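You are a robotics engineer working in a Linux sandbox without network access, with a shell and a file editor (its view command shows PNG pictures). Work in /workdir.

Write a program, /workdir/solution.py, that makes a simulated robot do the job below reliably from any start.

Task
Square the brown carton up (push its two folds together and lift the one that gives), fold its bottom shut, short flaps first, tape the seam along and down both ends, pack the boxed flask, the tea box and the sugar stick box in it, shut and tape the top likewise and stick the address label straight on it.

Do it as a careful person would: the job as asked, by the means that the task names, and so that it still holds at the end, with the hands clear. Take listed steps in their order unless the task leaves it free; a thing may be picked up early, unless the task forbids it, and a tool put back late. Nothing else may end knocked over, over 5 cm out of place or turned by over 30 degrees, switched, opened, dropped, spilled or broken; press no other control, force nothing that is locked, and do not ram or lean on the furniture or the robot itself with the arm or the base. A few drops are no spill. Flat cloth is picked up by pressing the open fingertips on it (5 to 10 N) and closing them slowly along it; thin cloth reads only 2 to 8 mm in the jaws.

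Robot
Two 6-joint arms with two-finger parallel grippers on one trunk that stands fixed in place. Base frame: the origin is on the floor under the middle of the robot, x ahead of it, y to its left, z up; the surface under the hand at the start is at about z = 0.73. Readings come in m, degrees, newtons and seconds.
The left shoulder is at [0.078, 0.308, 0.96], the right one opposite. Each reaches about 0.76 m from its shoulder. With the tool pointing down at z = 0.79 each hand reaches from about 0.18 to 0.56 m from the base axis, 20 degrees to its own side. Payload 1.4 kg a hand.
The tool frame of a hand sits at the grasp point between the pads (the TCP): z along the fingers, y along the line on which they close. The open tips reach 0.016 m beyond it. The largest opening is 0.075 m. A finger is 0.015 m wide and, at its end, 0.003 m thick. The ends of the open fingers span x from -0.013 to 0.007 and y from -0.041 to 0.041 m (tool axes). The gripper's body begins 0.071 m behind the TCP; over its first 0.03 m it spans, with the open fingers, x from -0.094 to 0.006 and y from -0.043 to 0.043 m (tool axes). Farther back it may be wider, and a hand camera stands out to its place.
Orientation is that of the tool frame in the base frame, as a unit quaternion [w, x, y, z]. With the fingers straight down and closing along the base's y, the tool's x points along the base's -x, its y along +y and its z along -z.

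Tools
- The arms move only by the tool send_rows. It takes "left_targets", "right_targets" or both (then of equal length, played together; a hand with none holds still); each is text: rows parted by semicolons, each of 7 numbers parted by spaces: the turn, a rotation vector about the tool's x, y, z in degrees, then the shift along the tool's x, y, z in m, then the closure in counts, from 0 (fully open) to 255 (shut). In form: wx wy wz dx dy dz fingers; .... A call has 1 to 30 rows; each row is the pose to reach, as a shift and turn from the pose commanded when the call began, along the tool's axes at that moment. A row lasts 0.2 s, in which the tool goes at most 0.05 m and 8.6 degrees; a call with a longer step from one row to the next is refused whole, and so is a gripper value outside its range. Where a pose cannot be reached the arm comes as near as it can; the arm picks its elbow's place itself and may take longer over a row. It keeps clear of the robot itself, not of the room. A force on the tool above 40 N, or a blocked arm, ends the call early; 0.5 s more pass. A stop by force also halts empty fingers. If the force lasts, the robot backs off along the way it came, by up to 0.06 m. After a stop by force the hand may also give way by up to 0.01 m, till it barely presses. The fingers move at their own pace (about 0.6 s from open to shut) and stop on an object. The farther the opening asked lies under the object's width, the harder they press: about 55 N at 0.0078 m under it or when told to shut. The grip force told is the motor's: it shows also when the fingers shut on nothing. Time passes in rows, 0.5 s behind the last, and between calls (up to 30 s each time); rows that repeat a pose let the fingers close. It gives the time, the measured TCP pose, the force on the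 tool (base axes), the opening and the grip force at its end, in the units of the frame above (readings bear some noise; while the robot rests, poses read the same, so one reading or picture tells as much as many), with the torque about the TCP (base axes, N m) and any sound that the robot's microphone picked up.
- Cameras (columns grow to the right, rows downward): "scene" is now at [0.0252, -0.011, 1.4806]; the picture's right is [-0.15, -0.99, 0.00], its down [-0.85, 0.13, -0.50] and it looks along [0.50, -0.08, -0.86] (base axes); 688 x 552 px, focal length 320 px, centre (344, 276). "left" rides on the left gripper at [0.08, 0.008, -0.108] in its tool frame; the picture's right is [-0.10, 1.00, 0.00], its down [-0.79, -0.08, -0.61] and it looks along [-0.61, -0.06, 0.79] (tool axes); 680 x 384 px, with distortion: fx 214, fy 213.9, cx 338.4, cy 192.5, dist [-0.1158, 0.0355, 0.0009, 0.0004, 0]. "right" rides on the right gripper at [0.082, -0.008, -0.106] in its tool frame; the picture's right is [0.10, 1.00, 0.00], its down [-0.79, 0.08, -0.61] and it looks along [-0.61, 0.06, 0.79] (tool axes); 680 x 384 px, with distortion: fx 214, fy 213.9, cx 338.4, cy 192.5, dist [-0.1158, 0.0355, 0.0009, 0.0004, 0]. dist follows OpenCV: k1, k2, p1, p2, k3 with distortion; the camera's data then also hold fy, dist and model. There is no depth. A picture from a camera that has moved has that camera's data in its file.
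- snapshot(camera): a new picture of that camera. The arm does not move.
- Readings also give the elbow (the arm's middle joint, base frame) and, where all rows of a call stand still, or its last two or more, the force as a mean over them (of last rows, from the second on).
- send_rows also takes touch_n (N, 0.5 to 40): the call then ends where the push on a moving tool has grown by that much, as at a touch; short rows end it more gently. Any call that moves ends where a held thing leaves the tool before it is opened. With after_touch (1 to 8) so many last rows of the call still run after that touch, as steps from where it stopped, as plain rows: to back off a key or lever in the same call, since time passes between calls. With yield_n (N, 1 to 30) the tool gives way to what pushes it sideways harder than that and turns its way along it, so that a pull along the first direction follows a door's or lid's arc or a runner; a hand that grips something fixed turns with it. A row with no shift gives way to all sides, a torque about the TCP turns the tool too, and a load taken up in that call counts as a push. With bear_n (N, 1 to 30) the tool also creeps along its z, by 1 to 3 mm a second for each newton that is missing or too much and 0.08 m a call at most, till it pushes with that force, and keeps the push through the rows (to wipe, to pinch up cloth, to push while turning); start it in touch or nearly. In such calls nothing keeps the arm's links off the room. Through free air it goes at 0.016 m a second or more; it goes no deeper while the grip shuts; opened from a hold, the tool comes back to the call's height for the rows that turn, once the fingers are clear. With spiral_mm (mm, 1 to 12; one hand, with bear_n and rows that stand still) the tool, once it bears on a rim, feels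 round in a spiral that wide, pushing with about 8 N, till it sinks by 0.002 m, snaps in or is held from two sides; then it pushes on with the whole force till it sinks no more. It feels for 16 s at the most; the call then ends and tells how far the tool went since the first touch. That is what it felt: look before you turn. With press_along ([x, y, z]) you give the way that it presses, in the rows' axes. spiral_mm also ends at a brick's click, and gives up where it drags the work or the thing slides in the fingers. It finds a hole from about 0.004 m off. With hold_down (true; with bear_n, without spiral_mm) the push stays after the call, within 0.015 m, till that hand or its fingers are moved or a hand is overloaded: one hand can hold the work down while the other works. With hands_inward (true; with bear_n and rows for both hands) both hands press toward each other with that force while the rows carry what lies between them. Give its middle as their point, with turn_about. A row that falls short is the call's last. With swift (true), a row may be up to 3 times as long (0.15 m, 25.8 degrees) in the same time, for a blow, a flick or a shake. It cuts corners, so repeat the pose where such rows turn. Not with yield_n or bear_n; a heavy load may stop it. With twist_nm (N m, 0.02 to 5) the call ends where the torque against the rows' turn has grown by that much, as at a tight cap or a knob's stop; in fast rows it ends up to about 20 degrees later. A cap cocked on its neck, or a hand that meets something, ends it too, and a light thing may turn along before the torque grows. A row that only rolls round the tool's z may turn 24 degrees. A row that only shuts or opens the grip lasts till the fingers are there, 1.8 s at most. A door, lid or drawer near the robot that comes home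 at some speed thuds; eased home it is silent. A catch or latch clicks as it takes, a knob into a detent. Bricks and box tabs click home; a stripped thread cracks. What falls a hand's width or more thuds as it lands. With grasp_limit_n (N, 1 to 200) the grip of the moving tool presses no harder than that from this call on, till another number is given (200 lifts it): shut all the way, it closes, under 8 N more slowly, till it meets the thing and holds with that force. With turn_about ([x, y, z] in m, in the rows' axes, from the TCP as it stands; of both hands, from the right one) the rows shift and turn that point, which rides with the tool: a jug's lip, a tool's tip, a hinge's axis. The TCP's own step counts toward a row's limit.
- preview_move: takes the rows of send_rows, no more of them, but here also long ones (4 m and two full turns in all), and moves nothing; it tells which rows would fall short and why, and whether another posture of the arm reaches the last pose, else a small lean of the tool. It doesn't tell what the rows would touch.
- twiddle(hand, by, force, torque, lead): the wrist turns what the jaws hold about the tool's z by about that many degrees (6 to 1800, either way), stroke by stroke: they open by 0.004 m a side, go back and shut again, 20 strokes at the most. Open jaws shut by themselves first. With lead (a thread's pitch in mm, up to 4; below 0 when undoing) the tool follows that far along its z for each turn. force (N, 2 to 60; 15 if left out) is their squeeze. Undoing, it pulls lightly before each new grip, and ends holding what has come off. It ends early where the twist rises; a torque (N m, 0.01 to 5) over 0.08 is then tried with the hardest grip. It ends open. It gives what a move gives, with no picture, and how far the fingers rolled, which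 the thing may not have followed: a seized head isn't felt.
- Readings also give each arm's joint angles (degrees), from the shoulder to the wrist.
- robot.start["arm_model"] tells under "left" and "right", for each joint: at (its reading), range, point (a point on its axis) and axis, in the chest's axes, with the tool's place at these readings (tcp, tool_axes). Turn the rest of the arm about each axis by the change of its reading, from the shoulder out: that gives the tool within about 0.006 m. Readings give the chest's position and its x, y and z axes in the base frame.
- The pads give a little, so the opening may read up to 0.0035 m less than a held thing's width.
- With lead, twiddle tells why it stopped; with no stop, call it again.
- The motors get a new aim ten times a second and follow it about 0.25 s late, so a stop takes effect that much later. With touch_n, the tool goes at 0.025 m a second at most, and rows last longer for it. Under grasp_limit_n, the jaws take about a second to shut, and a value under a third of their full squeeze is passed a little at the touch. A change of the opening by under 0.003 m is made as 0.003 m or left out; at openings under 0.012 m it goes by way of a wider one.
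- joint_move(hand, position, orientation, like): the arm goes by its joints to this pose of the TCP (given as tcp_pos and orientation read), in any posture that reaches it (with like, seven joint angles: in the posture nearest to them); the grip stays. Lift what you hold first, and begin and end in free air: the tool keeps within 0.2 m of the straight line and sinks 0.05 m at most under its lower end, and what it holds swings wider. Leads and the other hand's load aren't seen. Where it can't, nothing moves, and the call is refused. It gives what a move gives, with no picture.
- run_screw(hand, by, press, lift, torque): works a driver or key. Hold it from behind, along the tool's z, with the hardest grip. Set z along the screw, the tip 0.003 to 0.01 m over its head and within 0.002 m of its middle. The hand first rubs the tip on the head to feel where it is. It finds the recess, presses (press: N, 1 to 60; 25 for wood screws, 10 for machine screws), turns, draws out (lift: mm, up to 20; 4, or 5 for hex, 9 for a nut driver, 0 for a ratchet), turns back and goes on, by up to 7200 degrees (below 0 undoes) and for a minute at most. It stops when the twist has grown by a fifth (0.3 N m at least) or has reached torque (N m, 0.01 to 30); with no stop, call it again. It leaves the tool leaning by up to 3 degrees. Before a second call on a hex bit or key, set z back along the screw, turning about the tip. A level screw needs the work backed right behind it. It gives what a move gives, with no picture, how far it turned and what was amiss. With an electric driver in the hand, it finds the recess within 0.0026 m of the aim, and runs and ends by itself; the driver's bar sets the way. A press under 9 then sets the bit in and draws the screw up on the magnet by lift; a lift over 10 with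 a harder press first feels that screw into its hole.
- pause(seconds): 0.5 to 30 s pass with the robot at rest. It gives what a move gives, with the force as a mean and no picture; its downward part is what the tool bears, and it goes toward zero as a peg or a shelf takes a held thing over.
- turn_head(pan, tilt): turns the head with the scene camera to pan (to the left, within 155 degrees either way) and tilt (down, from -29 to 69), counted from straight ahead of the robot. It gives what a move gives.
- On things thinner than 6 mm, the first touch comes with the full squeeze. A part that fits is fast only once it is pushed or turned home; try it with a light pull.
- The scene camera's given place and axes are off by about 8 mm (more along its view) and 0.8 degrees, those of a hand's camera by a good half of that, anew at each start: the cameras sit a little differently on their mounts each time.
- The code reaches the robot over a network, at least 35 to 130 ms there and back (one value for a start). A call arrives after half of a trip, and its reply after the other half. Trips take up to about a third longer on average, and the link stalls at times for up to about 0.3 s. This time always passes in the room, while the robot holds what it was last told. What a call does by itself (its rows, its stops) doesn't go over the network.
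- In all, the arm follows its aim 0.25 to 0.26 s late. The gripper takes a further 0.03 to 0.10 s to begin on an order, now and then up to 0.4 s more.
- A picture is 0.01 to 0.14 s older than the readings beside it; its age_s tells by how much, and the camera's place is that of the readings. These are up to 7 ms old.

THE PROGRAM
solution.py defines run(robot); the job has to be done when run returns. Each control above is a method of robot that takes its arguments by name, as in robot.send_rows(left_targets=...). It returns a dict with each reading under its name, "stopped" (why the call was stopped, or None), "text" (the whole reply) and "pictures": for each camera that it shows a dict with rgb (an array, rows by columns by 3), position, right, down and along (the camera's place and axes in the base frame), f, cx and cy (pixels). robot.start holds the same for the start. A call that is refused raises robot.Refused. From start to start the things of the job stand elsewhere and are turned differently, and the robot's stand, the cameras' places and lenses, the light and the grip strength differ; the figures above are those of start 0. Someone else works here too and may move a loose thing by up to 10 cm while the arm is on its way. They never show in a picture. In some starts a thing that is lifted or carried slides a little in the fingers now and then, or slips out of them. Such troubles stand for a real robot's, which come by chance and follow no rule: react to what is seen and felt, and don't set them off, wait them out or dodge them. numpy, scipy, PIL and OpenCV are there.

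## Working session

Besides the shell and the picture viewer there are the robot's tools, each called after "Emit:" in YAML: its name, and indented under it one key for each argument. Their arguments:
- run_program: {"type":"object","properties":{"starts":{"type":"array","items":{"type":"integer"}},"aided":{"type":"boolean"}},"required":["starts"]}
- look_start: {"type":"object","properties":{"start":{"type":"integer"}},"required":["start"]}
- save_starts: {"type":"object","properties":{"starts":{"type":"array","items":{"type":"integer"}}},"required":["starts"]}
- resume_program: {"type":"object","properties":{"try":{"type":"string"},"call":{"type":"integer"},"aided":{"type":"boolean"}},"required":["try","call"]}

Start 0 reads:
time_s: 0.0
left_tcp_pos: [0.2938, 0.4188, 0.9565]
left_orientation: [-0.001, -0.003, 1.0, 0.006]
left_wrist_force: [-0.3, 0.2, -0.1]
left_moment: [0.0, 0.02, -0.01]
left_opening: 0.0749
left_grasp_force: 0.1
left_joint angles: [-22.8, 6.6, 0.0, 103.0, 70.2, 90.7, -22.5]
left_elbow: [0.107, 0.3191, 1.222]
right_tcp_pos: [0.3286, -0.2186, 0.9581]
right_orientation: [-0.001, 0.0, 1.0, 0.002]
right_wrist_force: [0.8, -0.4, 0.1]
right_moment: [-0.04, -0.04, 0.05]
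right_opening: 0.0749
right_grasp_force: 0.1
right_joint angles: [14.5, 11.3, 0.0, 97.1, 71.6, 89.8, 14.5]
right_elbow: [0.1301, -0.282, 1.2192]
chest position: [-0.0001, -0.0002, 0.9601]
chest axes: [[1.0, -0.0002, 0.0], [0.0002, 1.0, 0.0], [0.0, 0.0, 1.0]]
head pan, tilt: [-8.8, 59.9]
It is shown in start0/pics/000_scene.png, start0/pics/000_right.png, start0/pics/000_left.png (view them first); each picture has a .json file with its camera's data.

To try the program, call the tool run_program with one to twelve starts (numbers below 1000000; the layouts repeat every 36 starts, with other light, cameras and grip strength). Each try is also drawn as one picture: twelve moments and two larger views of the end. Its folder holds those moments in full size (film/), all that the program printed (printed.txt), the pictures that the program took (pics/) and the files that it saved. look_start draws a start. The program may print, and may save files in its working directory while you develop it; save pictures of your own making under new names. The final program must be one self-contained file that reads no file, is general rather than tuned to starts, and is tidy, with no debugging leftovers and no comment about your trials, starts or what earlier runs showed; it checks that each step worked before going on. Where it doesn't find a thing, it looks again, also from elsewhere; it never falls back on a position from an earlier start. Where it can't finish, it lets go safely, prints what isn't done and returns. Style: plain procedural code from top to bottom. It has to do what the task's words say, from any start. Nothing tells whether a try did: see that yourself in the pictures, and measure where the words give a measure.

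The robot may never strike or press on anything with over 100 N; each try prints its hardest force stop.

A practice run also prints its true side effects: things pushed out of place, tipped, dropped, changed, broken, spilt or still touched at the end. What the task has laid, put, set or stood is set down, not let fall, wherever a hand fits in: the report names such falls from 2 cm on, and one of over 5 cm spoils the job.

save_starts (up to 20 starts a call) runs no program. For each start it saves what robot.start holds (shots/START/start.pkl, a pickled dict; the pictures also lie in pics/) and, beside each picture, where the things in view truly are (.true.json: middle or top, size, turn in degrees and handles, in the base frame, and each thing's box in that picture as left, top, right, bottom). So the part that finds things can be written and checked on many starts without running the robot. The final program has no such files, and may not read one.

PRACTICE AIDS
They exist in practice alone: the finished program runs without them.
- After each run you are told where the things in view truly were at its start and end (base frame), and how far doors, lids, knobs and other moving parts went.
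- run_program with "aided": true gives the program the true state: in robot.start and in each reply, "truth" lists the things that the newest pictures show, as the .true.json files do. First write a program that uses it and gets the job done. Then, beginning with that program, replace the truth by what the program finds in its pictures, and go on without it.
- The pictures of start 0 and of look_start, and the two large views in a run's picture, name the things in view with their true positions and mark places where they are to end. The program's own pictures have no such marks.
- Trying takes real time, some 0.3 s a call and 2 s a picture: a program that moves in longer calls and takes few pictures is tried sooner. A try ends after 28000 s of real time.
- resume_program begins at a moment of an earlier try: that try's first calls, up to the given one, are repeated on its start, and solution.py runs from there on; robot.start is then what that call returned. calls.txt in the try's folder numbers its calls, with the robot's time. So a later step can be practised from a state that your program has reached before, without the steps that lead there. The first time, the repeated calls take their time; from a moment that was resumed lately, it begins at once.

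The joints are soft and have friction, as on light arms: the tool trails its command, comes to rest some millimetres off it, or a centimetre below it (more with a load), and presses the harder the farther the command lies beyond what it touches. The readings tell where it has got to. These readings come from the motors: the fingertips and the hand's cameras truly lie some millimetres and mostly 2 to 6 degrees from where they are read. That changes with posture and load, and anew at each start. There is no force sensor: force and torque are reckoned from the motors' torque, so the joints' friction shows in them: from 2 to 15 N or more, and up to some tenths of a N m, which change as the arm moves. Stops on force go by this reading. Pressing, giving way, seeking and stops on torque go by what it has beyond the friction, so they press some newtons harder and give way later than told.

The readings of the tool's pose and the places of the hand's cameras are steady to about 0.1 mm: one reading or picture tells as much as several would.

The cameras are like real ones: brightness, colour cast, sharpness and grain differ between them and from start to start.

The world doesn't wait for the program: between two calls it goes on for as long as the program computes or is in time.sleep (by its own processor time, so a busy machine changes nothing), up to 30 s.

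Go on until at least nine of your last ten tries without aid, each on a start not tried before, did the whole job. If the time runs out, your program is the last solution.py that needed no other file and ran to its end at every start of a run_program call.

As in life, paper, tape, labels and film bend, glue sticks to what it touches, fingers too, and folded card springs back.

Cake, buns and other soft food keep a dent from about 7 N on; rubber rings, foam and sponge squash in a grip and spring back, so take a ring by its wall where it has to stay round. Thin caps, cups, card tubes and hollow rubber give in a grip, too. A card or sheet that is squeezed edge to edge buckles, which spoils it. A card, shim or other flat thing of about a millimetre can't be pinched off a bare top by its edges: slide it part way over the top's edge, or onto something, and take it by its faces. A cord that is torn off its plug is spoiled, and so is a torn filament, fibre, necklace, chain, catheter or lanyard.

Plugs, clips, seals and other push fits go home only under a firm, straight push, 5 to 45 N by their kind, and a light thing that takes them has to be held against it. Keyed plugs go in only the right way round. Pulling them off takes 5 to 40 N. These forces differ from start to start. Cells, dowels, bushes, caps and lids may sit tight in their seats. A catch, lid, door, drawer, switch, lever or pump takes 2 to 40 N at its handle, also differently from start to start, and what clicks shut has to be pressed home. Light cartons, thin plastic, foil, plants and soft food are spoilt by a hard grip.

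```bash
cd /workdir; ls -laR . | head -50; cat start0/pics/*.json; nproc; free -g; python3 -c "import numpy, scipy, cv2, PIL; print(numpy.__version__, scipy.__version__, cv2.__version__, PIL.__version__)"; python3 --version
```

```text
.:
total 16
drwxr-xr-x  4 agent agent 4096 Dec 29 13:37 .
drwxr-xr-x 22 root  root  4096 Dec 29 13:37 ..
drwxr-xr-x  2 agent agent 4096 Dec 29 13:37 pics
drwxr-xr-x  3 agent agent 4096 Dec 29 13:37 start0

./pics:
total 8
drwxr-xr-x 2 agent agent 4096 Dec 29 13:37 .
drwxr-xr-x 4 agent agent 4096 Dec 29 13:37 ..

./start0:
total 12
drwxr-xr-x 3 agent agent 4096 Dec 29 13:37 .
drwxr-xr-x 4 agent agent 4096 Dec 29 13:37 ..
drwxr-xr-x 2 agent agent 4096 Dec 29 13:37 pics

./start0/pics:
total 1216
drwxr-xr-x 2 agent agent   4096 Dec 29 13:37 .
drwxr-xr-x 3 agent agent   4096 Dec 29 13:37 ..
-rw-r--r-- 1 agent agent    276 Jan  1  1970 000_left.json
-rw-r--r-- 1 agent agent 342024 Jan  1  1970 000_left.png
-rw-r--r-- 1 agent agent    276 Jan  1  1970 000_right.json
-rw-r--r-- 1 agent agent 328908 Jan  1  1970 000_right.png
-rw-r--r-- 1 agent agent    198 Jan  1  1970 000_scene.json
-rw-r--r-- 1 agent agent 548737 Jan  1  1970 000_scene.png
{"position": [0.2141, 0.4239, 1.065], "right": [0.0933, 0.9956, 0.0132], "down": [0.7892, -0.0821, 0.6086], "along": [0.6071, -0.0463, -0.7933], "f": 214.0, "cx": 338.4, "cy": 192.5, "fy": 213.9, "dist": [-0.1158, 0.0355, 0.0009, 0.0004, 0], "model": "radial", "age_s": 0.027}{"position": [0.2471, -0.2269, 1.0648], "right": [-0.0962, 0.9953, 0.004], "down": [0.7885, 0.0738, 0.6106], "along": [0.6074, 0.0618, -0.7919], "f": 214.0, "cx": 338.4, "cy": 192.5, "fy": 213.9, "dist": [-0.1158, 0.0355, 0.0009, 0.0004, 0], "model": "radial", "age_s": 0.033}{"position": [0.0252, -0.011, 1.4806], "right": [-0.1528, -0.9883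, 0.0], "down": [-0.8549, 0.1322, -0.5017], "along": [0.4958, -0.0767, -0.865], "f": 319.7, "cx": 344.0, "cy": 276.0, "age_s": 0.031}2
               total        used        free      shared  buff/cache   available
Mem:               3           0           3           0           0           3
Swap:              0           0           0
2.3.5 1.16.1 4.12.0 12.3.0
Python 3.13.15
```

View /workdir/start0/pics/000_scene.png

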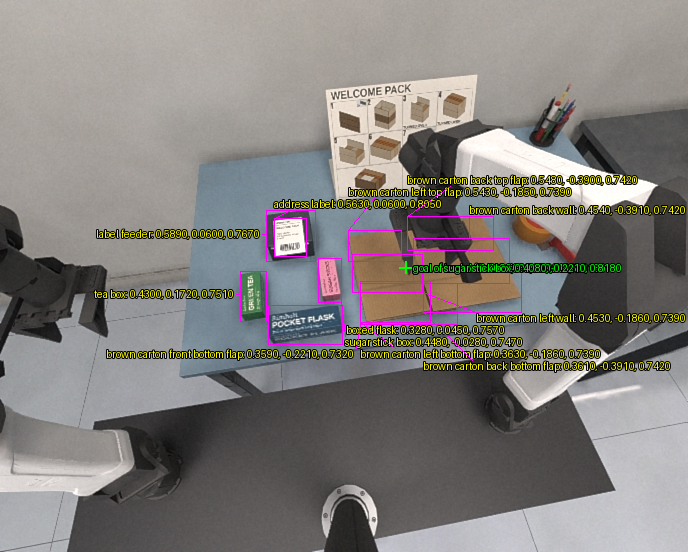

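View /workdir/start0/pics/000_right.png

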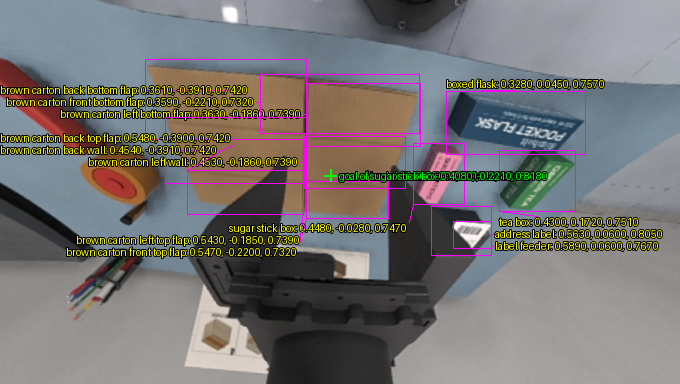

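View /workdir/start0/pics/000_left.png

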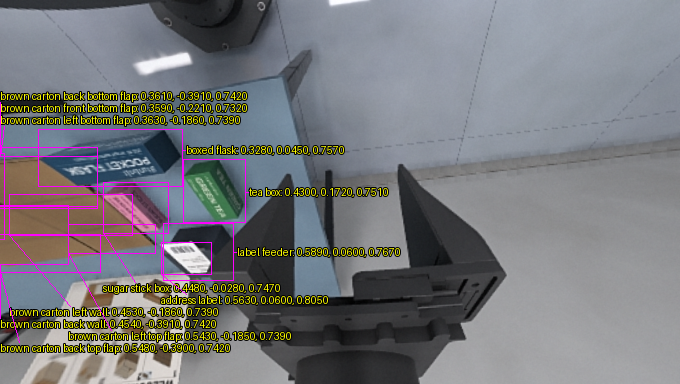

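Emit:
save_starts:
  starts: [0,1,2,3,4,5,6,7,8,9,10,11,12,13,14,15,16,17]

```text
shots/0: start.pkl, pics/000_scene.true.json, pics/000_right.true.json, pics/000_left.true.json
shots/1: start.pkl, pics/000_scene.true.json, pics/000_right.true.json, pics/000_left.true.json
shots/2: start.pkl, pics/000_scene.true.json, pics/000_right.true.json, pics/000_left.true.json
shots/3: start.pkl, pics/000_scene.true.json, pics/000_right.true.json, pics/000_left.true.json
shots/4: start.pkl, pics/000_scene.true.json, pics/000_right.true.json, pics/000_left.true.json
shots/5: start.pkl, pics/000_scene.true.json, pics/000_right.true.json, pics/000_left.true.json
shots/6: start.pkl, pics/000_scene.true.json, pics/000_right.true.json, pics/000_left.true.json
shots/7: start.pkl, pics/000_scene.true.json, pics/000_right.true.json, pics/000_left.true.json
shots/8: start.pkl, pics/000_scene.true.json, pics/000_right.true.json, pics/000_left.true.json
shots/9: start.pkl, pics/000_scene.true.json, pics/000_right.true.json, pics/000_left.true.json
shots/10: start.pkl, pics/000_scene.true.json, pics/000_right.true.json, pics/000_left.true.json
shots/11: start.pkl, pics/000_scene.true.json, pics/000_right.true.json, pics/000_left.true.json
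shots/12: start.pkl, pics/000_scene.true.json, pics/000_right.true.json, pics/000_left.true.json
shots/13: start.pkl, pics/000_scene.true.json, pics/000_right.true.json, pics/000_left.true.json
shots/14: start.pkl, pics/000_scene.true.json, pics/000_right.true.json, pics/000_left.true.json
shots/15: start.pkl, pics/000_scene.true.json, pics/000_right.true.json, pics/000_left.true.json
shots/16: start.pkl, pics/000_scene.true.json, pics/000_right.true.json, pics/000_left.true.json
shots/17: start.pkl, pics/000_scene.true.json, pics/000_right.true.json, pics/000_left.true.json
```

```bash
cd /workdir; ls -R shots/0; for c in scene right left; do echo == $c; python3 -c "
import json
d=json.load(open('shots/0/pics/000_$c.true.json'))
for t in (d if isinstance(d,list) else d.items()): print(t)
"; done; python3 -c "
import pickle
d=pickle.load(open('shots/0/start.pkl','rb'))
for k,v in d.items():
    if k=='pictures':
        for c,p in v.items(): print(c,{a:(b if a!='rgb' else b.shape) for a,b in p.items()})
    else: print(k,':',v)
"
```

```text
shots/0:
pics
start.pkl

shots/0/pics:
000_left.json
000_left.png
000_left.true.json
000_right.json
000_right.png
000_right.true.json
000_scene.json
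000_scene.png
000_scene.true.json
== scene
('time_s', 0.0)
('things', [{'name': 'boxed flask', 'centre': [0.328, 0.045, 0.757], 'size': [0.17, 0.054, 0.054], 'yaw': -90.0, 'tilt': 0, 'foot_top_z': [0.73, 0.784], 'box': [268, 305, 342, 344]}, {'name': 'brown carton inside', 'top': [0.408, -0.221, 0.818], 'size': [0.228, 0.158], 'yaw': -90.0}, {'name': 'tea box', 'centre': [0.43, 0.172, 0.751], 'size': [0.115, 0.052, 0.042], 'yaw': 1.0, 'tilt': 0, 'foot_top_z': [0.73, 0.772], 'box': [240, 271, 266, 321]}, {'name': 'sugar stick box', 'centre': [0.448, -0.028, 0.747], 'size': [0.11, 0.045, 0.035], 'yaw': 0.0, 'tilt': 0, 'foot_top_z': [0.73, 0.765], 'box': [318, 258, 341, 302]}, {'name': 'address label', 'centre': [0.563, 0.06, 0.805], 'size': [0.076, 0.114, 0.0], 'yaw': -90.0, 'tilt': 0, 'foot_top_z': [0.804, 0.806], 'box': [274, 218, 306, 256]}, {'name': 'brown carton left bottom flap', 'centre': [0.363, -0.186, 0.739], 'handles': [[0.328, -0.214, 0.74]], 'moves': 'turns', 'axis': [0.01, -1.0, 0.03], 'pivot': [0.406, -0.186, 0.739], 'now': 0.0, 'shut_open': [90.0, 0.0], 'box': [360, 281, 430, 322]}, {'name': 'brown carton front bottom flap', 'centre': [0.359, -0.221, 0.732], 'handles': [[0.324, -0.183, 0.732]], 'moves': 'turns', 'axis': [-0.01, 1.0, 0.0], 'pivot': [0.402, -0.221, 0.732], 'now': 0.0, 'shut_open': [90.0, 0.0], 'box': [360, 283, 457, 324]}, {'name': 'brown carton left wall', 'centre': [0.453, -0.186, 0.739], 'moves': 'turns', 'axis': [-1.0, -0.01, 0.0], 'pivot': [0.453, -0.271, 0.74], 'now': 2.0, 'shut_open': [90.0, 0.0], 'box': [352, 254, 422, 292]}, {'name': 'brown carton back bottom flap', 'centre': [0.361, -0.391, 0.742], 'handles': [[0.326, -0.431, 0.742]], 'moves': 'turns', 'axis': [0.01, -1.0, 0.0], 'pivot': [0.404, -0.391, 0.742], 'now': 0.0, 'shut_open':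 [90.0, 0.0], 'box': [423, 269, 521, 312]}, {'name': 'brown carton back wall', 'centre': [0.454, -0.391, 0.742], 'moves': 'turns', 'axis': [-1.0, -0.01, 0.0], 'pivot': [0.455, -0.511, 0.74], 'now': 178.0, 'shut_open': [90.0, 0.0], 'box': [413, 238, 509, 283]}, {'name': 'brown carton left top flap', 'centre': [0.543, -0.185, 0.739], 'handles': [[0.577, -0.185, 0.739]], 'moves': 'turns', 'axis': [-0.01, 1.0, -0.03], 'pivot': [0.499, -0.185, 0.739], 'now': 0.0, 'shut_open': [90.0, 0.0], 'box': [348, 230, 401, 261]}, {'name': 'brown carton front top flap', 'centre': [0.547, -0.22, 0.732], 'handles': [[0.582, -0.22, 0.732]], 'moves': 'turns', 'axis': [0.01, -1.0, 0.0], 'pivot': [0.504, -0.22, 0.732], 'now': 0.0, 'shut_open': [90.0, 0.0]}, {'name': 'brown carton back top flap', 'centre': [0.548, -0.39, 0.742], 'handles': [[0.583, -0.389, 0.742]], 'moves': 'turns', 'axis': [-0.01, 1.0, 0.0], 'pivot': [0.505, -0.39, 0.742], 'now': 0.0, 'shut_open': [90.0, 0.0], 'box': [407, 216, 493, 250]}, {'name': 'label feeder', 'centre': [0.589, 0.06, 0.767], 'size': [0.12, 0.118, 0.075], 'yaw': -90.0, 'tilt': 0, 'foot_top_z': [0.73, 0.805], 'box': [266, 210, 315, 261]}])
== right
('time_s', 0.0)
('things', [{'name': 'boxed flask', 'centre': [0.328, 0.045, 0.757], 'size': [0.17, 0.054, 0.054], 'yaw': -90.0, 'tilt': 0, 'foot_top_z': [0.73, 0.784], 'box': [446, 91, 585, 154]}, {'name': 'brown carton inside', 'top': [0.408, -0.221, 0.818], 'size': [0.228, 0.158], 'yaw': -90.0}, {'name': 'tea box', 'centre': [0.43, 0.172, 0.751], 'size': [0.115, 0.052, 0.042], 'yaw': 1.0, 'tilt': 0, 'foot_top_z': [0.73, 0.772], 'box': [499, 150, 575, 211]}, {'name': 'sugar stick box', 'centre': [0.448, -0.028, 0.747], 'size': [0.11, 0.045, 0.035], 'yaw': 0.0, 'tilt': 0, 'foot_top_z': [0.73, 0.765], 'box': [413,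 143, 464, 204]}, {'name': 'address label', 'centre': [0.563, 0.06, 0.805], 'size': [0.076, 0.114, 0.0], 'yaw': -90.0, 'tilt': 0, 'foot_top_z': [0.804, 0.806], 'box': [453, 221, 491, 248]}, {'name': 'brown carton left bottom flap', 'centre': [0.363, -0.186, 0.739], 'handles': [[0.328, -0.214, 0.74]], 'moves': 'turns', 'axis': [0.01, -1.0, 0.03], 'pivot': [0.406, -0.186, 0.739], 'now': 0.0, 'shut_open': [90.0, 0.0], 'box': [307, 83, 420, 146]}, {'name': 'brown carton front bottom flap', 'centre': [0.359, -0.221, 0.732], 'handles': [[0.324, -0.183, 0.732]], 'moves': 'turns', 'axis': [-0.01, 1.0, 0.0], 'pivot': [0.402, -0.221, 0.732], 'now': 0.0, 'shut_open': [90.0, 0.0], 'box': [260, 74, 419, 133]}, {'name': 'brown carton left wall', 'centre': [0.453, -0.186, 0.739], 'moves': 'turns', 'axis': [-1.0, -0.01, 0.0], 'pivot': [0.453, -0.271, 0.74], 'now': 2.0, 'shut_open': [90.0, 0.0], 'box': [304, 136, 405, 188]}, {'name': 'brown carton back bottom flap', 'centre': [0.361, -0.391, 0.742], 'handles': [[0.326, -0.431, 0.742]], 'moves': 'turns', 'axis': [0.01, -1.0, 0.0], 'pivot': [0.404, -0.391, 0.742], 'now': 0.0, 'shut_open': [90.0, 0.0], 'box': [145, 59, 306, 139]}, {'name': 'brown carton back wall', 'centre': [0.454, -0.391, 0.742], 'moves': 'turns', 'axis': [-1.0, -0.01, 0.0], 'pivot': [0.455, -0.511, 0.74], 'now': 178.0, 'shut_open': [90.0, 0.0], 'box': [165, 117, 306, 183]}, {'name': 'brown carton left top flap', 'centre': [0.543, -0.185, 0.739], 'handles': [[0.577, -0.185, 0.739]], 'moves': 'turns', 'axis': [-0.01, 1.0, -0.03], 'pivot': [0.499, -0.185, 0.739], 'now': 0.0, 'shut_open': [90.0, 0.0], 'box': [306, 181, 388, 218]}, {'name': 'brown carton front top flap', 'centre': [0.547, -0.22, 0.732], 'handles': [[0.582, -0.22, 0.732]], 'moves': 'turns', 'axis': [0.01, -1.0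, 0.0], 'pivot': [0.504, -0.22, 0.732], 'now': 0.0, 'shut_open': [90.0, 0.0], 'box': [303, 183, 306, 211]}, {'name': 'brown carton back top flap', 'centre': [0.548, -0.39, 0.742], 'handles': [[0.583, -0.389, 0.742]], 'moves': 'turns', 'axis': [-0.01, 1.0, 0.0], 'pivot': [0.505, -0.39, 0.742], 'now': 0.0, 'shut_open': [90.0, 0.0], 'box': [187, 170, 303, 214]}, {'name': 'label feeder', 'centre': [0.589, 0.06, 0.767], 'size': [0.12, 0.118, 0.075], 'yaw': -90.0, 'tilt': 0, 'foot_top_z': [0.73, 0.805], 'box': [431, 206, 491, 255]}])
== left
('time_s', 0.0)
('things', [{'name': 'boxed flask', 'centre': [0.328, 0.045, 0.757], 'size': [0.17, 0.054, 0.054], 'yaw': -90.0, 'tilt': 0, 'foot_top_z': [0.73, 0.784], 'box': [38, 129, 182, 186]}, {'name': 'brown carton inside', 'top': [0.408, -0.221, 0.818], 'size': [0.228, 0.158], 'yaw': -90.0}, {'name': 'tea box', 'centre': [0.43, 0.172, 0.751], 'size': [0.115, 0.052, 0.042], 'yaw': 1.0, 'tilt': 0, 'foot_top_z': [0.73, 0.772], 'box': [183, 159, 245, 222]}, {'name': 'sugar stick box', 'centre': [0.448, -0.028, 0.747], 'size': [0.11, 0.045, 0.035], 'yaw': 0.0, 'tilt': 0, 'foot_top_z': [0.73, 0.765], 'box': [103, 182, 168, 233]}, {'name': 'address label', 'centre': [0.563, 0.06, 0.805], 'size': [0.076, 0.114, 0.0], 'yaw': -90.0, 'tilt': 0, 'foot_top_z': [0.804, 0.806], 'box': [161, 242, 211, 274]}, {'name': 'brown carton left bottom flap', 'centre': [0.363, -0.186, 0.739], 'handles': [[0.328, -0.214, 0.74]], 'moves': 'turns', 'axis': [0.01, -1.0, 0.03], 'pivot': [0.406, -0.186, 0.739], 'now': 0.0, 'shut_open': [90.0, 0.0], 'box': [-89, 156, 97, 208]}, {'name': 'brown carton front bottom flap', 'centre': [0.359, -0.221, 0.732], 'handles': [[0.324, -0.183, 0.732]], 'moves': 'turns', 'axis': [-0.01, 1.0, 0.0], 'pivot': [0.402, -0.221, 0.732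], 'now': 0.0, 'shut_open': [90.0, 0.0], 'box': [-165, 147, 97, 206]}, {'name': 'brown carton left wall', 'centre': [0.453, -0.186, 0.739], 'moves': 'turns', 'axis': [-1.0, -0.01, 0.0], 'pivot': [0.453, -0.271, 0.74], 'now': 2.0, 'shut_open': [90.0, 0.0], 'box': [9, 194, 132, 235]}, {'name': 'brown carton back bottom flap', 'centre': [0.361, -0.391, 0.742], 'handles': [[0.326, -0.431, 0.742]], 'moves': 'turns', 'axis': [0.01, -1.0, 0.0], 'pivot': [0.404, -0.391, 0.742], 'now': 0.0, 'shut_open': [90.0, 0.0], 'box': [-544, 153, 4, 239]}, {'name': 'brown carton back wall', 'centre': [0.454, -0.391, 0.742], 'moves': 'turns', 'axis': [-1.0, -0.01, 0.0], 'pivot': [0.455, -0.511, 0.74], 'now': 178.0, 'shut_open': [90.0, 0.0], 'box': [-232, 205, 68, 264]}, {'name': 'brown carton left top flap', 'centre': [0.543, -0.185, 0.739], 'handles': [[0.577, -0.185, 0.739]], 'moves': 'turns', 'axis': [-0.01, 1.0, -0.03], 'pivot': [0.499, -0.185, 0.739], 'now': 0.0, 'shut_open': [90.0, 0.0], 'box': [68, 224, 155, 253]}, {'name': 'brown carton front top flap', 'centre': [0.547, -0.22, 0.732], 'handles': [[0.582, -0.22, 0.732]], 'moves': 'turns', 'axis': [0.01, -1.0, 0.0], 'pivot': [0.504, -0.22, 0.732], 'now': 0.0, 'shut_open': [90.0, 0.0]}, {'name': 'brown carton back top flap', 'centre': [0.548, -0.39, 0.742], 'handles': [[0.583, -0.389, 0.742]], 'moves': 'turns', 'axis': [-0.01, 1.0, 0.0], 'pivot': [0.505, -0.39, 0.742], 'now': 0.0, 'shut_open': [90.0, 0.0], 'box': [-61, 234, 100, 272]}, {'name': 'label feeder', 'centre': [0.589, 0.06, 0.767], 'size': [0.12, 0.118, 0.075], 'yaw': -90.0, 'tilt': 0, 'foot_top_z': [0.73, 0.805], 'box': [163, 223, 233, 280]}])
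stopped : None
text : time_s: 0.0
left_tcp_pos: [0.2938, 0.4188, 0.9565]
left_orientation: [-0.001, -0.003, 1.0, 0.006]
left_wrist_force: [-0.3, 0.2, -0.1]
left_moment: [0.0, 0.02, -0.01]
left_opening: 0.0749
left_grasp_force: 0.1
left_joint angles: [-22.8, 6.6, 0.0, 103.0, 70.2, 90.7, -22.5]
left_elbow: [0.107, 0.3191, 1.222]
right_tcp_pos: [0.3286, -0.2186, 0.9581]
right_orientation: [-0.001, 0.0, 1.0, 0.002]
right_wrist_force: [0.8, -0.4, 0.1]
right_moment: [-0.04, -0.04, 0.05]
right_opening: 0.0749
right_grasp_force: 0.1
right_joint angles: [14.5, 11.3, 0.0, 97.1, 71.6, 89.8, 14.5]
right_elbow: [0.1301, -0.282, 1.2192]
chest position: [-0.0001, -0.0002, 0.9601]
chest axes: [[1.0, -0.0002, 0.0], [0.0002, 1.0, 0.0], [0.0, 0.0, 1.0]]
head pan, tilt: [-8.8, 59.9]
time_s : 0.0
left_tcp_pos : [0.2938, 0.4188, 0.9565]
left_orientation : [-0.001, -0.003, 1.0, 0.006]
left_wrist_force : [-0.3, 0.2, -0.1]
left_moment : [0.0, 0.02, -0.01]
left_opening : 0.0749
left_grasp_force : 0.1
left_joint angles : [-22.8, 6.6, 0.0, 103.0, 70.2, 90.7, -22.5]
left_elbow : [0.107, 0.3191, 1.222]
right_tcp_pos : [0.3286, -0.2186, 0.9581]
right_orientation : [-0.001, 0.0, 1.0, 0.002]
right_wrist_force : [0.8, -0.4, 0.1]
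right_moment : [-0.04, -0.04, 0.05]
right_opening : 0.0749
right_grasp_force : 0.1
right_joint angles : [14.5, 11.3, 0.0, 97.1, 71.6, 89.8, 14.5]
right_elbow : [0.1301, -0.282, 1.2192]
chest position : [-0.0001, -0.0002, 0.9601]
chest axes : [[1.0, -0.0002, 0.0], [0.0002, 1.0, 0.0], [0.0, 0.0, 1.0]]
head pan, tilt : [-8.8, 59.9]
scene {'position': array([ 0.0252, -0.011 ,  1.4806]), 'right': array([-0.1528, -0.9883,  0.    ]), 'down': array([-0.8549,  0.1322, -0.5017]), 'along': array([ 0.4958, -0.0767, -0.865 ]), 'f': 319.7, 'cx': 344.0, 'cy': 276.0, 'age_s': 0.031, 'rgb': (552, 688, 3)}
right {'position': array([ 0.2471, -0.2269,  1.0648]), 'right': array([-0.0962,  0.9953,  0.004 ]), 'down': array([0.7885, 0.0738, 0.6106]), 'along': array([ 0.6074,  0.0618, -0.7919]), 'f': 214.0, 'cx': 338.4, 'cy': 192.5, 'fy': 213.9, 'dist': array([-0.1158,  0.0355,  0.0009,  0.0004,  0.    ]), 'model': 'radial', 'age_s': 0.033, 'rgb': (384, 680, 3)}
left {'position': array([0.2141, 0.4239, 1.065 ]), 'right': array([0.0933, 0.9956, 0.0132]), 'down': array([ 0.7892, -0.0821,  0.6086]), 'along': array([ 0.6071, -0.0463, -0.7933]), 'f': 214.0, 'cx': 338.4, 'cy': 192.5, 'fy': 213.9, 'dist': array([-0.1158,  0.0355,  0.0009,  0.0004,  0.    ]), 'model': 'radial', 'age_s': 0.027, 'rgb': (384, 680, 3)}
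arm_model : {'left': {'at': [-22.81, 6.61, 0.0, 102.99, 70.24, 90.75, -22.54], 'range': [[-148.0, 173.0], [-88.0, 118.0], [0.0, 0.0], [2.0, 175.0], [-88.0, 88.0], [2.0, 178.0], [-118.0, 118.0]], 'point': [[0.06, 0.3, -0.0409], [0.0784, 0.3077, 0.0], [0.0784, 0.3077, 0.0], [0.1065, 0.3195, 0.2622], [0.3378, 0.4168, 0.2366], [0.3744, 0.4322, 0.1627], [0.3379, 0.4173, 0.1273]], 'axis': [[0.0, 0.0, -1.0], [-0.3877, 0.9218, 0.0], [0.0, 0.0, 0.0], [-0.3877, 0.9218, 0.0], [-0.3877, 0.9218, 0.0], [0.9218, 0.3877, 0.0026], [0.0026, -0.013, 0.9999]], 'slides': [False, False, False, False, False, False, False], 'tcp': [0.2935, 0.4188, -0.0036], 'tool_axes': [[-1.0, -0.0048, 0.0026], [-0.0047, 0.9999, 0.013], [-0.0026, 0.013, -0.9999]]}, 'right': {'at': [14.48, 11.35, 0.0, 97.09, 71.61, 89.78, 14.51], 'range': [[-148.0, 173.0], [-88.0, 118.0], [0.0, 0.0], [2.0, 175.0], [-88.0, 88.0], [2.0, 178.0], [-118.0, 118.0]], 'point': [[0.06, -0.3, -0.0409], [0.0794, -0.295, 0.0], [0.0794, -0.295, 0.0], [0.1297, -0.282, 0.2588], [0.3731, -0.2191, 0.2382], [0.4113, -0.2093, 0.1642], [0.3729, -0.2191, 0.1289]], 'axis': [[0.0, 0.0, 1.0], [-0.25, 0.9682, 0.0], [0.0, 0.0, 0.0], [-0.25, 0.9682, 0.0], [-0.25, 0.9682, 0.0], [-0.9683, -0.25, 0.001], [-0.0019, 0.0034, -1.0]], 'slides': [False, False, False, False, False, False, False], 'tcp': [0.3287, -0.2186, -0.002], 'tool_axes': [[-1.0, 0.0007, 0.0019], [0.0007, 1.0, 0.0034], [-0.0019, 0.0034, -1.0]]}}
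```

Emit:
save_starts:
  starts: [18,19,20,21,22,23,24,25,26,27,28,29,30,31,32,33,34,35]

```text
shots/18: start.pkl, pics/000_scene.true.json, pics/000_right.true.json, pics/000_left.true.json
shots/19: start.pkl, pics/000_scene.true.json, pics/000_right.true.json, pics/000_left.true.json
shots/20: start.pkl, pics/000_scene.true.json, pics/000_right.true.json, pics/000_left.true.json
shots/21: start.pkl, pics/000_scene.true.json, pics/000_right.true.json, pics/000_left.true.json
shots/22: start.pkl, pics/000_scene.true.json, pics/000_right.true.json, pics/000_left.true.json
shots/23: start.pkl, pics/000_scene.true.json, pics/000_right.true.json, pics/000_left.true.json
shots/24: start.pkl, pics/000_scene.true.json, pics/000_right.true.json, pics/000_left.true.json
shots/25: start.pkl, pics/000_scene.true.json, pics/000_right.true.json, pics/000_left.true.json
shots/26: start.pkl, pics/000_scene.true.json, pics/000_right.true.json, pics/000_left.true.json
shots/27: start.pkl, pics/000_scene.true.json, pics/000_right.true.json, pics/000_left.true.json
shots/28: start.pkl, pics/000_scene.true.json, pics/000_right.true.json, pics/000_left.true.json
shots/29: start.pkl, pics/000_scene.true.json, pics/000_right.true.json, pics/000_left.true.json
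shots/30: start.pkl, pics/000_scene.true.json, pics/000_right.true.json, pics/000_left.true.json
shots/31: start.pkl, pics/000_scene.true.json, pics/000_right.true.json, pics/000_left.true.json
shots/32: start.pkl, pics/000_scene.true.json, pics/000_right.true.json, pics/000_left.true.json
shots/33: start.pkl, pics/000_scene.true.json, pics/000_right.true.json, pics/000_left.true.json
shots/34: start.pkl, pics/000_scene.true.json, pics/000_right.true.json, pics/000_left.true.json
shots/35: start.pkl, pics/000_scene.true.json, pics/000_right.true.json, pics/000_left.true.json
```

```bash
cd /workdir; mkdir -p v; python3 -c "
from PIL import Image, ImageDraw
for part in range(3):
    W=Image.new('RGB',(4*500,3*360))
    for i in range(12):
        s=part*12+i
        im=Image.open(f'shots/{s}/pics/000_scene.png').crop((120,50,620,410))
        ImageDraw.Draw(im).text((5,5),str(s),fill=(255,0,0))
        W.paste(im,((i%4)*500,(i//4)*360))
    W.save(f'v/starts{part}.png')
"; python3 -c "
import json
for s in range(36):
    th={}
    for c in ['scene','left','right']:
        for t in json.load(open(f'/workdir/shots/{s}/pics/000_{c}.true.json'))['things']:
            th[t['name']]=t
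    print('--',s)
    for n,t in th.items():
        if 'flap' in n: continue
        print('  ',n,t.get('centre',t.get('top')),t.get('size'),t.get('yaw'),t.get('pivot'),t.get('axis'),t.get('now'))
" | head -150
```

```text
-- 0
   boxed flask [0.328, 0.045, 0.757] [0.17, 0.054, 0.054] -90.0 None None None
   brown carton inside [0.408, -0.221, 0.818] [0.228, 0.158] -90.0 None None None
   tea box [0.43, 0.172, 0.751] [0.115, 0.052, 0.042] 1.0 None None None
   sugar stick box [0.448, -0.028, 0.747] [0.11, 0.045, 0.035] 0.0 None None None
   address label [0.563, 0.06, 0.805] [0.076, 0.114, 0.0] -90.0 None None None
   brown carton left wall [0.453, -0.186, 0.739] None None [0.453, -0.271, 0.74] [-1.0, -0.01, 0.0] 2.0
   brown carton back wall [0.454, -0.391, 0.742] None None [0.455, -0.511, 0.74] [-1.0, -0.01, 0.0] 178.0
   label feeder [0.589, 0.06, 0.767] [0.12, 0.118, 0.075] -90.0 None None None
-- 1
   boxed flask [0.322, 0.136, 0.757] [0.17, 0.054, 0.054] -105.0 None None None
   brown carton inside [0.478, -0.108, 0.818] [0.228, 0.158] -110.0 None None None
   tea box [0.488, 0.178, 0.751] [0.115, 0.052, 0.042] 106.0 None None None
   sugar stick box [0.444, 0.075, 0.747] [0.11, 0.045, 0.035] 2.0 None None None
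   address label [0.582, 0.186, 0.805] [0.076, 0.114, 0.0] -95.0 None None None
   brown carton back wall [0.462, -0.283, 0.742] None None [0.422, -0.396, 0.74] [-0.94, 0.34, 0.0] 178.0
   brown carton left wall [0.532, -0.09, 0.739] None None [0.503, -0.17, 0.74] [-0.94, 0.34, 0.0] 2.0
-- 2
   boxed flask [0.399, 0.099, 0.757] [0.17, 0.054, 0.054] 90.0 None None None
   brown carton inside [0.493, -0.215, 0.818] [0.228, 0.158] -90.0 None None None
   tea box [0.518, 0.171, 0.751] [0.115, 0.052, 0.042] 33.0 None None None
   sugar stick box [0.548, -0.028, 0.747] [0.11, 0.045, 0.035] 0.0 None None None
   address label [0.663, 0.06, 0.805] [0.076, 0.114, 0.0] -90.0 None None None
   brown carton left wall [0.538, -0.18, 0.739] None None [0.538, -0.265, 0.74] [-1.0, 0.0, 0.0] 2.0
   brown carton back wall [0.538, -0.385, 0.742] None None [0.538, -0.505, 0.74] [-1.0, 0.0, 0.0] 178.0
-- 3
   brown carton [0.428, -0.198, 0.732] [0.24, 0.101, 0.004] -96.0 None None None
   boxed flask [0.322, 0.074, 0.757] [0.17, 0.054, 0.054] -85.0 None None None
   brown carton inside [0.384, -0.193, 0.818] [0.228, 0.158] -96.0 None None None
   tea box [0.37, 0.254, 0.751] [0.115, 0.052, 0.042] 131.0 None None None
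   sugar stick box [0.48, 0.046, 0.747] [0.11, 0.045, 0.035] 77.0 None None None
   address label [0.587, 0.097, 0.805] [0.076, 0.114, 0.0] -98.0 None None None
   brown carton left wall [0.432, -0.163, 0.739] None None [0.422, -0.247, 0.74] [-0.99, 0.11, 0.0] 2.0
   brown carton back wall [0.409, -0.367, 0.742] None None [0.396, -0.486, 0.74] [-0.99, 0.11, 0.0] 178.0
-- 4
   boxed flask [0.274, 0.046, 0.757] [0.17, 0.054, 0.054] -90.0 None None None
   brown carton inside [0.403, -0.241, 0.818] [0.228, 0.158] -108.0 None None None
   tea box [0.39, 0.109, 0.751] [0.115, 0.052, 0.042] 17.0 None None None
   sugar stick box [0.439, -0.071, 0.747] [0.11, 0.045, 0.035] -12.0 None None None
   address label [0.536, 0.096, 0.805] [0.076, 0.114, 0.0] -121.0 None None None
   brown carton left wall [0.456, -0.222, 0.739] None None [0.429, -0.302, 0.74] [-0.95, 0.32, 0.0] 2.0
   brown carton back wall [0.391, -0.416, 0.742] None None [0.353, -0.53, 0.74] [-0.95, 0.32, 0.0] 178.0
-- 5
   boxed flask [0.371, 0.077, 0.757] [0.17, 0.054, 0.054] -84.0 None None None
   brown carton inside [0.427, -0.161, 0.818] [0.228, 0.158] -96.0 None None None
   tea box [0.565, 0.171, 0.751] [0.115, 0.052, 0.042] -99.0 None None None
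   sugar stick box [0.512, 0.023, 0.747] [0.11, 0.045, 0.035] -8.0 None None None
   address label [0.649, 0.028, 0.805] [0.076, 0.114, 0.0] -103.0 None None None
   brown carton left wall [0.475, -0.131, 0.739] None None [0.466, -0.215, 0.74] [-0.99, 0.1, 0.0] 2.0
   brown carton back wall [0.454, -0.335, 0.742] None None [0.442, -0.454, 0.74] [-0.99, 0.1, 0.0] 178.0
   label feeder [0.674, 0.022, 0.767] [0.12, 0.118, 0.075] -103.0 None None None
-- 6
   brown carton [0.516, -0.155, 0.732] [0.24, 0.101, 0.004] -93.0 None None None
   boxed flask [0.447, 0.199, 0.757] [0.17, 0.054, 0.054] -94.0 None None None
   brown carton inside [0.472, -0.153, 0.818] [0.228, 0.158] -93.0 None None None
   tea box [0.618, 0.25, 0.751] [0.115, 0.052, 0.042] -66.0 None None None
   sugar stick box [0.577, 0.067, 0.747] [0.11, 0.045, 0.035] -2.0 None None None
   address label [0.692, 0.1, 0.805] [0.076, 0.114, 0.0] -84.0 None None None
   brown carton left wall [0.518, -0.12, 0.739] None None [0.513, -0.205, 0.74] [-1.0, 0.05, 0.0] 2.0
   brown carton back wall [0.507, -0.325, 0.742] None None [0.501, -0.445, 0.74] [-1.0, 0.05, 0.0] 178.0
-- 7
   brown carton [0.433, -0.155, 0.732] [0.24, 0.101, 0.004] -85.0 None None None
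   boxed flask [0.375, 0.236, 0.757] [0.17, 0.054, 0.054] 98.0 None None None
   brown carton inside [0.388, -0.159, 0.818] [0.228, 0.158] -85.0 None None None
   tea box [0.51, 0.205, 0.751] [0.115, 0.052, 0.042] 96.0 None None None
   sugar stick box [0.418, 0.051, 0.747] [0.11, 0.045, 0.035] 24.0 None None None
   address label [0.653, 0.177, 0.805] [0.076, 0.114, 0.0] -79.0 None None None
   brown carton left wall [0.429, -0.12, 0.739] None None [0.437, -0.204, 0.74] [-1.0, -0.09, 0.0] 2.0
   brown carton back wall [0.448, -0.324, 0.742] None None [0.459, -0.443, 0.74] [-1.0, -0.09, 0.0] 178.0
-- 8
   boxed flask [0.422, 0.148, 0.757] [0.17, 0.054, 0.054] -92.0 None None None
   brown carton inside [0.445, -0.114, 0.818] [0.228, 0.158] -80.0 None None None
   tea box [0.525, 0.305, 0.751] [0.115, 0.052, 0.042] 108.0 None None None
   sugar stick box [0.528, 0.119, 0.747] [0.11, 0.045, 0.035] -13.0 None None None
   address label [0.652, 0.206, 0.805] [0.076, 0.114, 0.0] -85.0 None None None
   brown carton left wall [0.483, -0.072, 0.739] None None [0.497, -0.156, 0.74] [-0.99, -0.17, 0.0] 2.0
   brown carton back wall [0.517, -0.274, 0.742] None None [0.537, -0.392, 0.74] [-0.99, -0.17, 0.0] 178.0
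-- 9
   boxed flask [0.378, 0.195, 0.757] [0.17, 0.054, 0.054] -90.0 None None None
   brown carton inside [0.487, -0.056, 0.818] [0.228, 0.158] -95.0 None None None
   tea box [0.504, 0.3, 0.751] [0.115, 0.052, 0.042] 173.0 None None None
   sugar stick box [0.498, 0.122, 0.747] [0.11, 0.045, 0.035] 0.0 None None None
   address label [0.613, 0.21, 0.805] [0.076, 0.114, 0.0] -90.0 None None None
   brown carton back wall [0.515, -0.229, 0.742] None None [0.504, -0.348, 0.74] [-1.0, 0.09, 0.0] 178.0
   brown carton left wall [0.535, -0.025, 0.739] None None [0.527, -0.109, 0.74] [-1.0, 0.09, 0.0] 2.0
   label feeder [0.639, 0.21, 0.767] [0.12, 0.118, 0.075] -90.0 None None None
-- 10
   brown carton [0.296, -0.214, 0.732] [0.24, 0.101, 0.004] -83.0 None None None
   boxed flask [0.263, 0.082, 0.757] [0.17, 0.054, 0.054] -78.0 None None None
   brown carton inside [0.252, -0.219, 0.818] [0.228, 0.158] -83.0 None None None
   tea box [0.392, 0.043, 0.751] [0.115, 0.052, 0.042] -12.0 None None None
   sugar stick box [0.541, -0.094, 0.747] [0.11, 0.045, 0.035] 30.0 None None None
   address label [0.539, 0.059, 0.805] [0.076, 0.114, 0.0] -86.0 None None None
   brown carton left wall [0.292, -0.179, 0.739] None None [0.302, -0.263, 0.74] [-0.99, -0.12, 0.0] 2.0
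   brown carton back wall [0.316, -0.382, 0.742] None None [0.33, -0.502, 0.74] [-0.99, -0.12, 0.0] 178.0
   label feeder [0.565, 0.061, 0.767] [0.12, 0.118, 0.075] -86.0 None None None
-- 11
   boxed flask [0.258, 0.119, 0.757] [0.17, 0.054, 0.054] -94.0 None None None
   brown carton inside [0.381, -0.093, 0.818] [0.228, 0.158] -95.0 None None None
   tea box [0.413, 0.252, 0.751] [0.115, 0.052, 0.042] -170.0 None None None
   sugar stick box [0.381, 0.102, 0.747] [0.11, 0.045, 0.035] -4.0 None None None
   address label [0.55, 0.119, 0.805] [0.076, 0.114, 0.0] -78.0 None None None
   brown carton back wall [0.409, -0.266, 0.742] None None [0.398, -0.386, 0.74] [-1.0, 0.09, 0.0] 178.0
   brown carton left wall [0.428, -0.062, 0.739] None None [0.42, -0.147, 0.74] [-1.0, 0.09, 0.0] 2.0
   label feeder [0.575, 0.124, 0.767] [0.12, 0.118, 0.075] -78.0 None None None
   leaflet [0.722, -0.221, 0.863] [0.42, 0.193, 0.265] -75.0 None None None
-- 12
   brown carton [0.479, -0.23, 0.732] [0.24, 0.101, 0.004] -71.0 None None None
   boxed flask [0.332, 0.095, 0.757] [0.17, 0.054, 0.054] -86.0 None None None
   brown carton inside [0.437, -0.244, 0.818] [0.228, 0.158] -71.0 None None None
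   tea box [0.459, 0.054, 0.751] [0.115, 0.052, 0.042] 18.0 None None None
   sugar stick box [0.479, 0.201, 0.747] [0.11, 0.045, 0.035] -163.0 None None None
   address label [0.635, -0.009, 0.805] [0.076, 0.114, 0.0] -86.0 None None None
   brown carton left wall [0.467, -0.196, 0.739] None None [0.495, -0.277, 0.74] [-0.94, -0.33, 0.0] 2.0
   brown carton back wall [0.535, -0.39, 0.742] None None [0.575, -0.503, 0.74] [-0.94, -0.33, 0.0] 178.0
-- 13
   brown carton [0.48, -0.224, 0.732] [0.24, 0.101, 0.004] -93.0 None None None
   boxed flask [0.266, 0.058, 0.757] [0.17, 0.054, 0.054] 96.0 None None None
   brown carton inside [0.436, -0.222, 0.818] [0.228, 0.158] -93.0 None None None
   tea box [0.403, 0.119, 0.751] [0.115, 0.052, 0.042] 27.0 None None None
   sugar stick box [0.395, -0.005, 0.747] [0.11, 0.045, 0.035] -134.0 None None None
   address label [0.513, 0.06, 0.805] [0.076, 0.114, 0.0] -90.0 None None None
   brown carton left wall [0.482, -0.189, 0.739] None None [0.478, -0.274, 0.74] [-1.0, 0.05, 0.0] 2.0
   brown carton back wall [0.473, -0.394, 0.742] None None [0.467, -0.514, 0.74] [-1.0, 0.05, 0.0] 178.0
   label feeder [0.539, 0.06, 0.767] [0.12, 0.118, 0.075] -90.0 None None None
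-- 14
   boxed flask [0.309, 0.176, 0.757] [0.17, 0.054, 0.054] -90.0 None None None
   brown carton inside [0.396, -0.087, 0.818] [0.228, 0.158] -105.0 None None None
   tea box [0.41, 0.232, 0.751] [0.115, 0.052, 0.042] -85.0 None None None
   sugar stick box [0.568, 0.097, 0.747] [0.11, 0.045, 0.035] 5.0 None None None
   address label [0.618, 0.211, 0.805] [0.076, 0.114, 0.0] -91.0 None None None
   brown carton left wall [0.448, -0.064, 0.739] None None [0.426, -0.146, 0.74] [-0.97, 0.26, 0.0] 2.0
   brown carton back wall [0.395, -0.262, 0.742] None None [0.363, -0.378, 0.74] [-0.97, 0.26, 0.0] 178.0
   label feeder [0.644, 0.211, 0.767] [0.12, 0.118, 0.075] -91.0 None None None
-- 15
   brown carton [0.449, -0.279, 0.732] [0.24, 0.101, 0.004] -81.0 None None None
   boxed flask [0.358, 0.031, 0.757] [0.17, 0.054, 0.054] -94.0 None None None
   brown carton inside [0.405, -0.286, 0.818] [0.228, 0.158] -81.0 None None None
   tea box [0.484, 0.11, 0.751] [0.115, 0.052, 0.042] -26.0 None None None
   sugar stick box [0.523, -0.069, 0.747] [0.11, 0.045, 0.035] 8.0 None None None
   address label [0.62, 0.083, 0.805] [0.076, 0.114, 0.0] -96.0 None None None
   brown carton left wall [0.444, -0.244, 0.739] None None [0.457, -0.328, 0.74] [-0.99, -0.15, 0.0] 2.0
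   brown carton back wall [0.475, -0.447, 0.742] None None [0.493, -0.565, 0.74] [-0.99, -0.15, 0.0] 178.0
-- 16
   boxed flask [0.318, 0.051, 0.757] [0.17, 0.054, 0.054] 84.0 None None None
   brown carton inside [0.452, -0.183, 0.818] [0.228, 0.158] -103.0 None None None
   tea box [0.459, 0.156, 0.751] [0.115, 0.052, 0.042] -5.0 None None None
   sugar stick box [0.444, -0.003, 0.747] [0.11, 0.045, 0.035] -9.0 None None None
   address label [0.609, 0.086, 0.805] [0.076, 0.114, 0.0] -102.0 None None None
   brown carton back wall [0.458, -0.359, 0.742] None None [0.431, -0.476, 0.74] [-0.98, 0.22, 0.0] 178.0Traceback (most recent call last):
  File "<string>", line 11, in <module>
    print('  ',n,t.get('centre',t.get('top')),t.get('size'),t.get('yaw'),t.get('pivot'),t.get('axis'),t.get('now'))
    ~~~~~^^^^^^^^^^^^^^^^^^^^^^^^^^^^^^^^^^^^^^^^^^^^^^^^^^^^^^^^^^^^^^^^^^^^^^^^^^^^^^^^^^^^^^^^^^^^^^^^^^^^^^^^^^
BrokenPipeError: [Errno 32] Broken pipe
```

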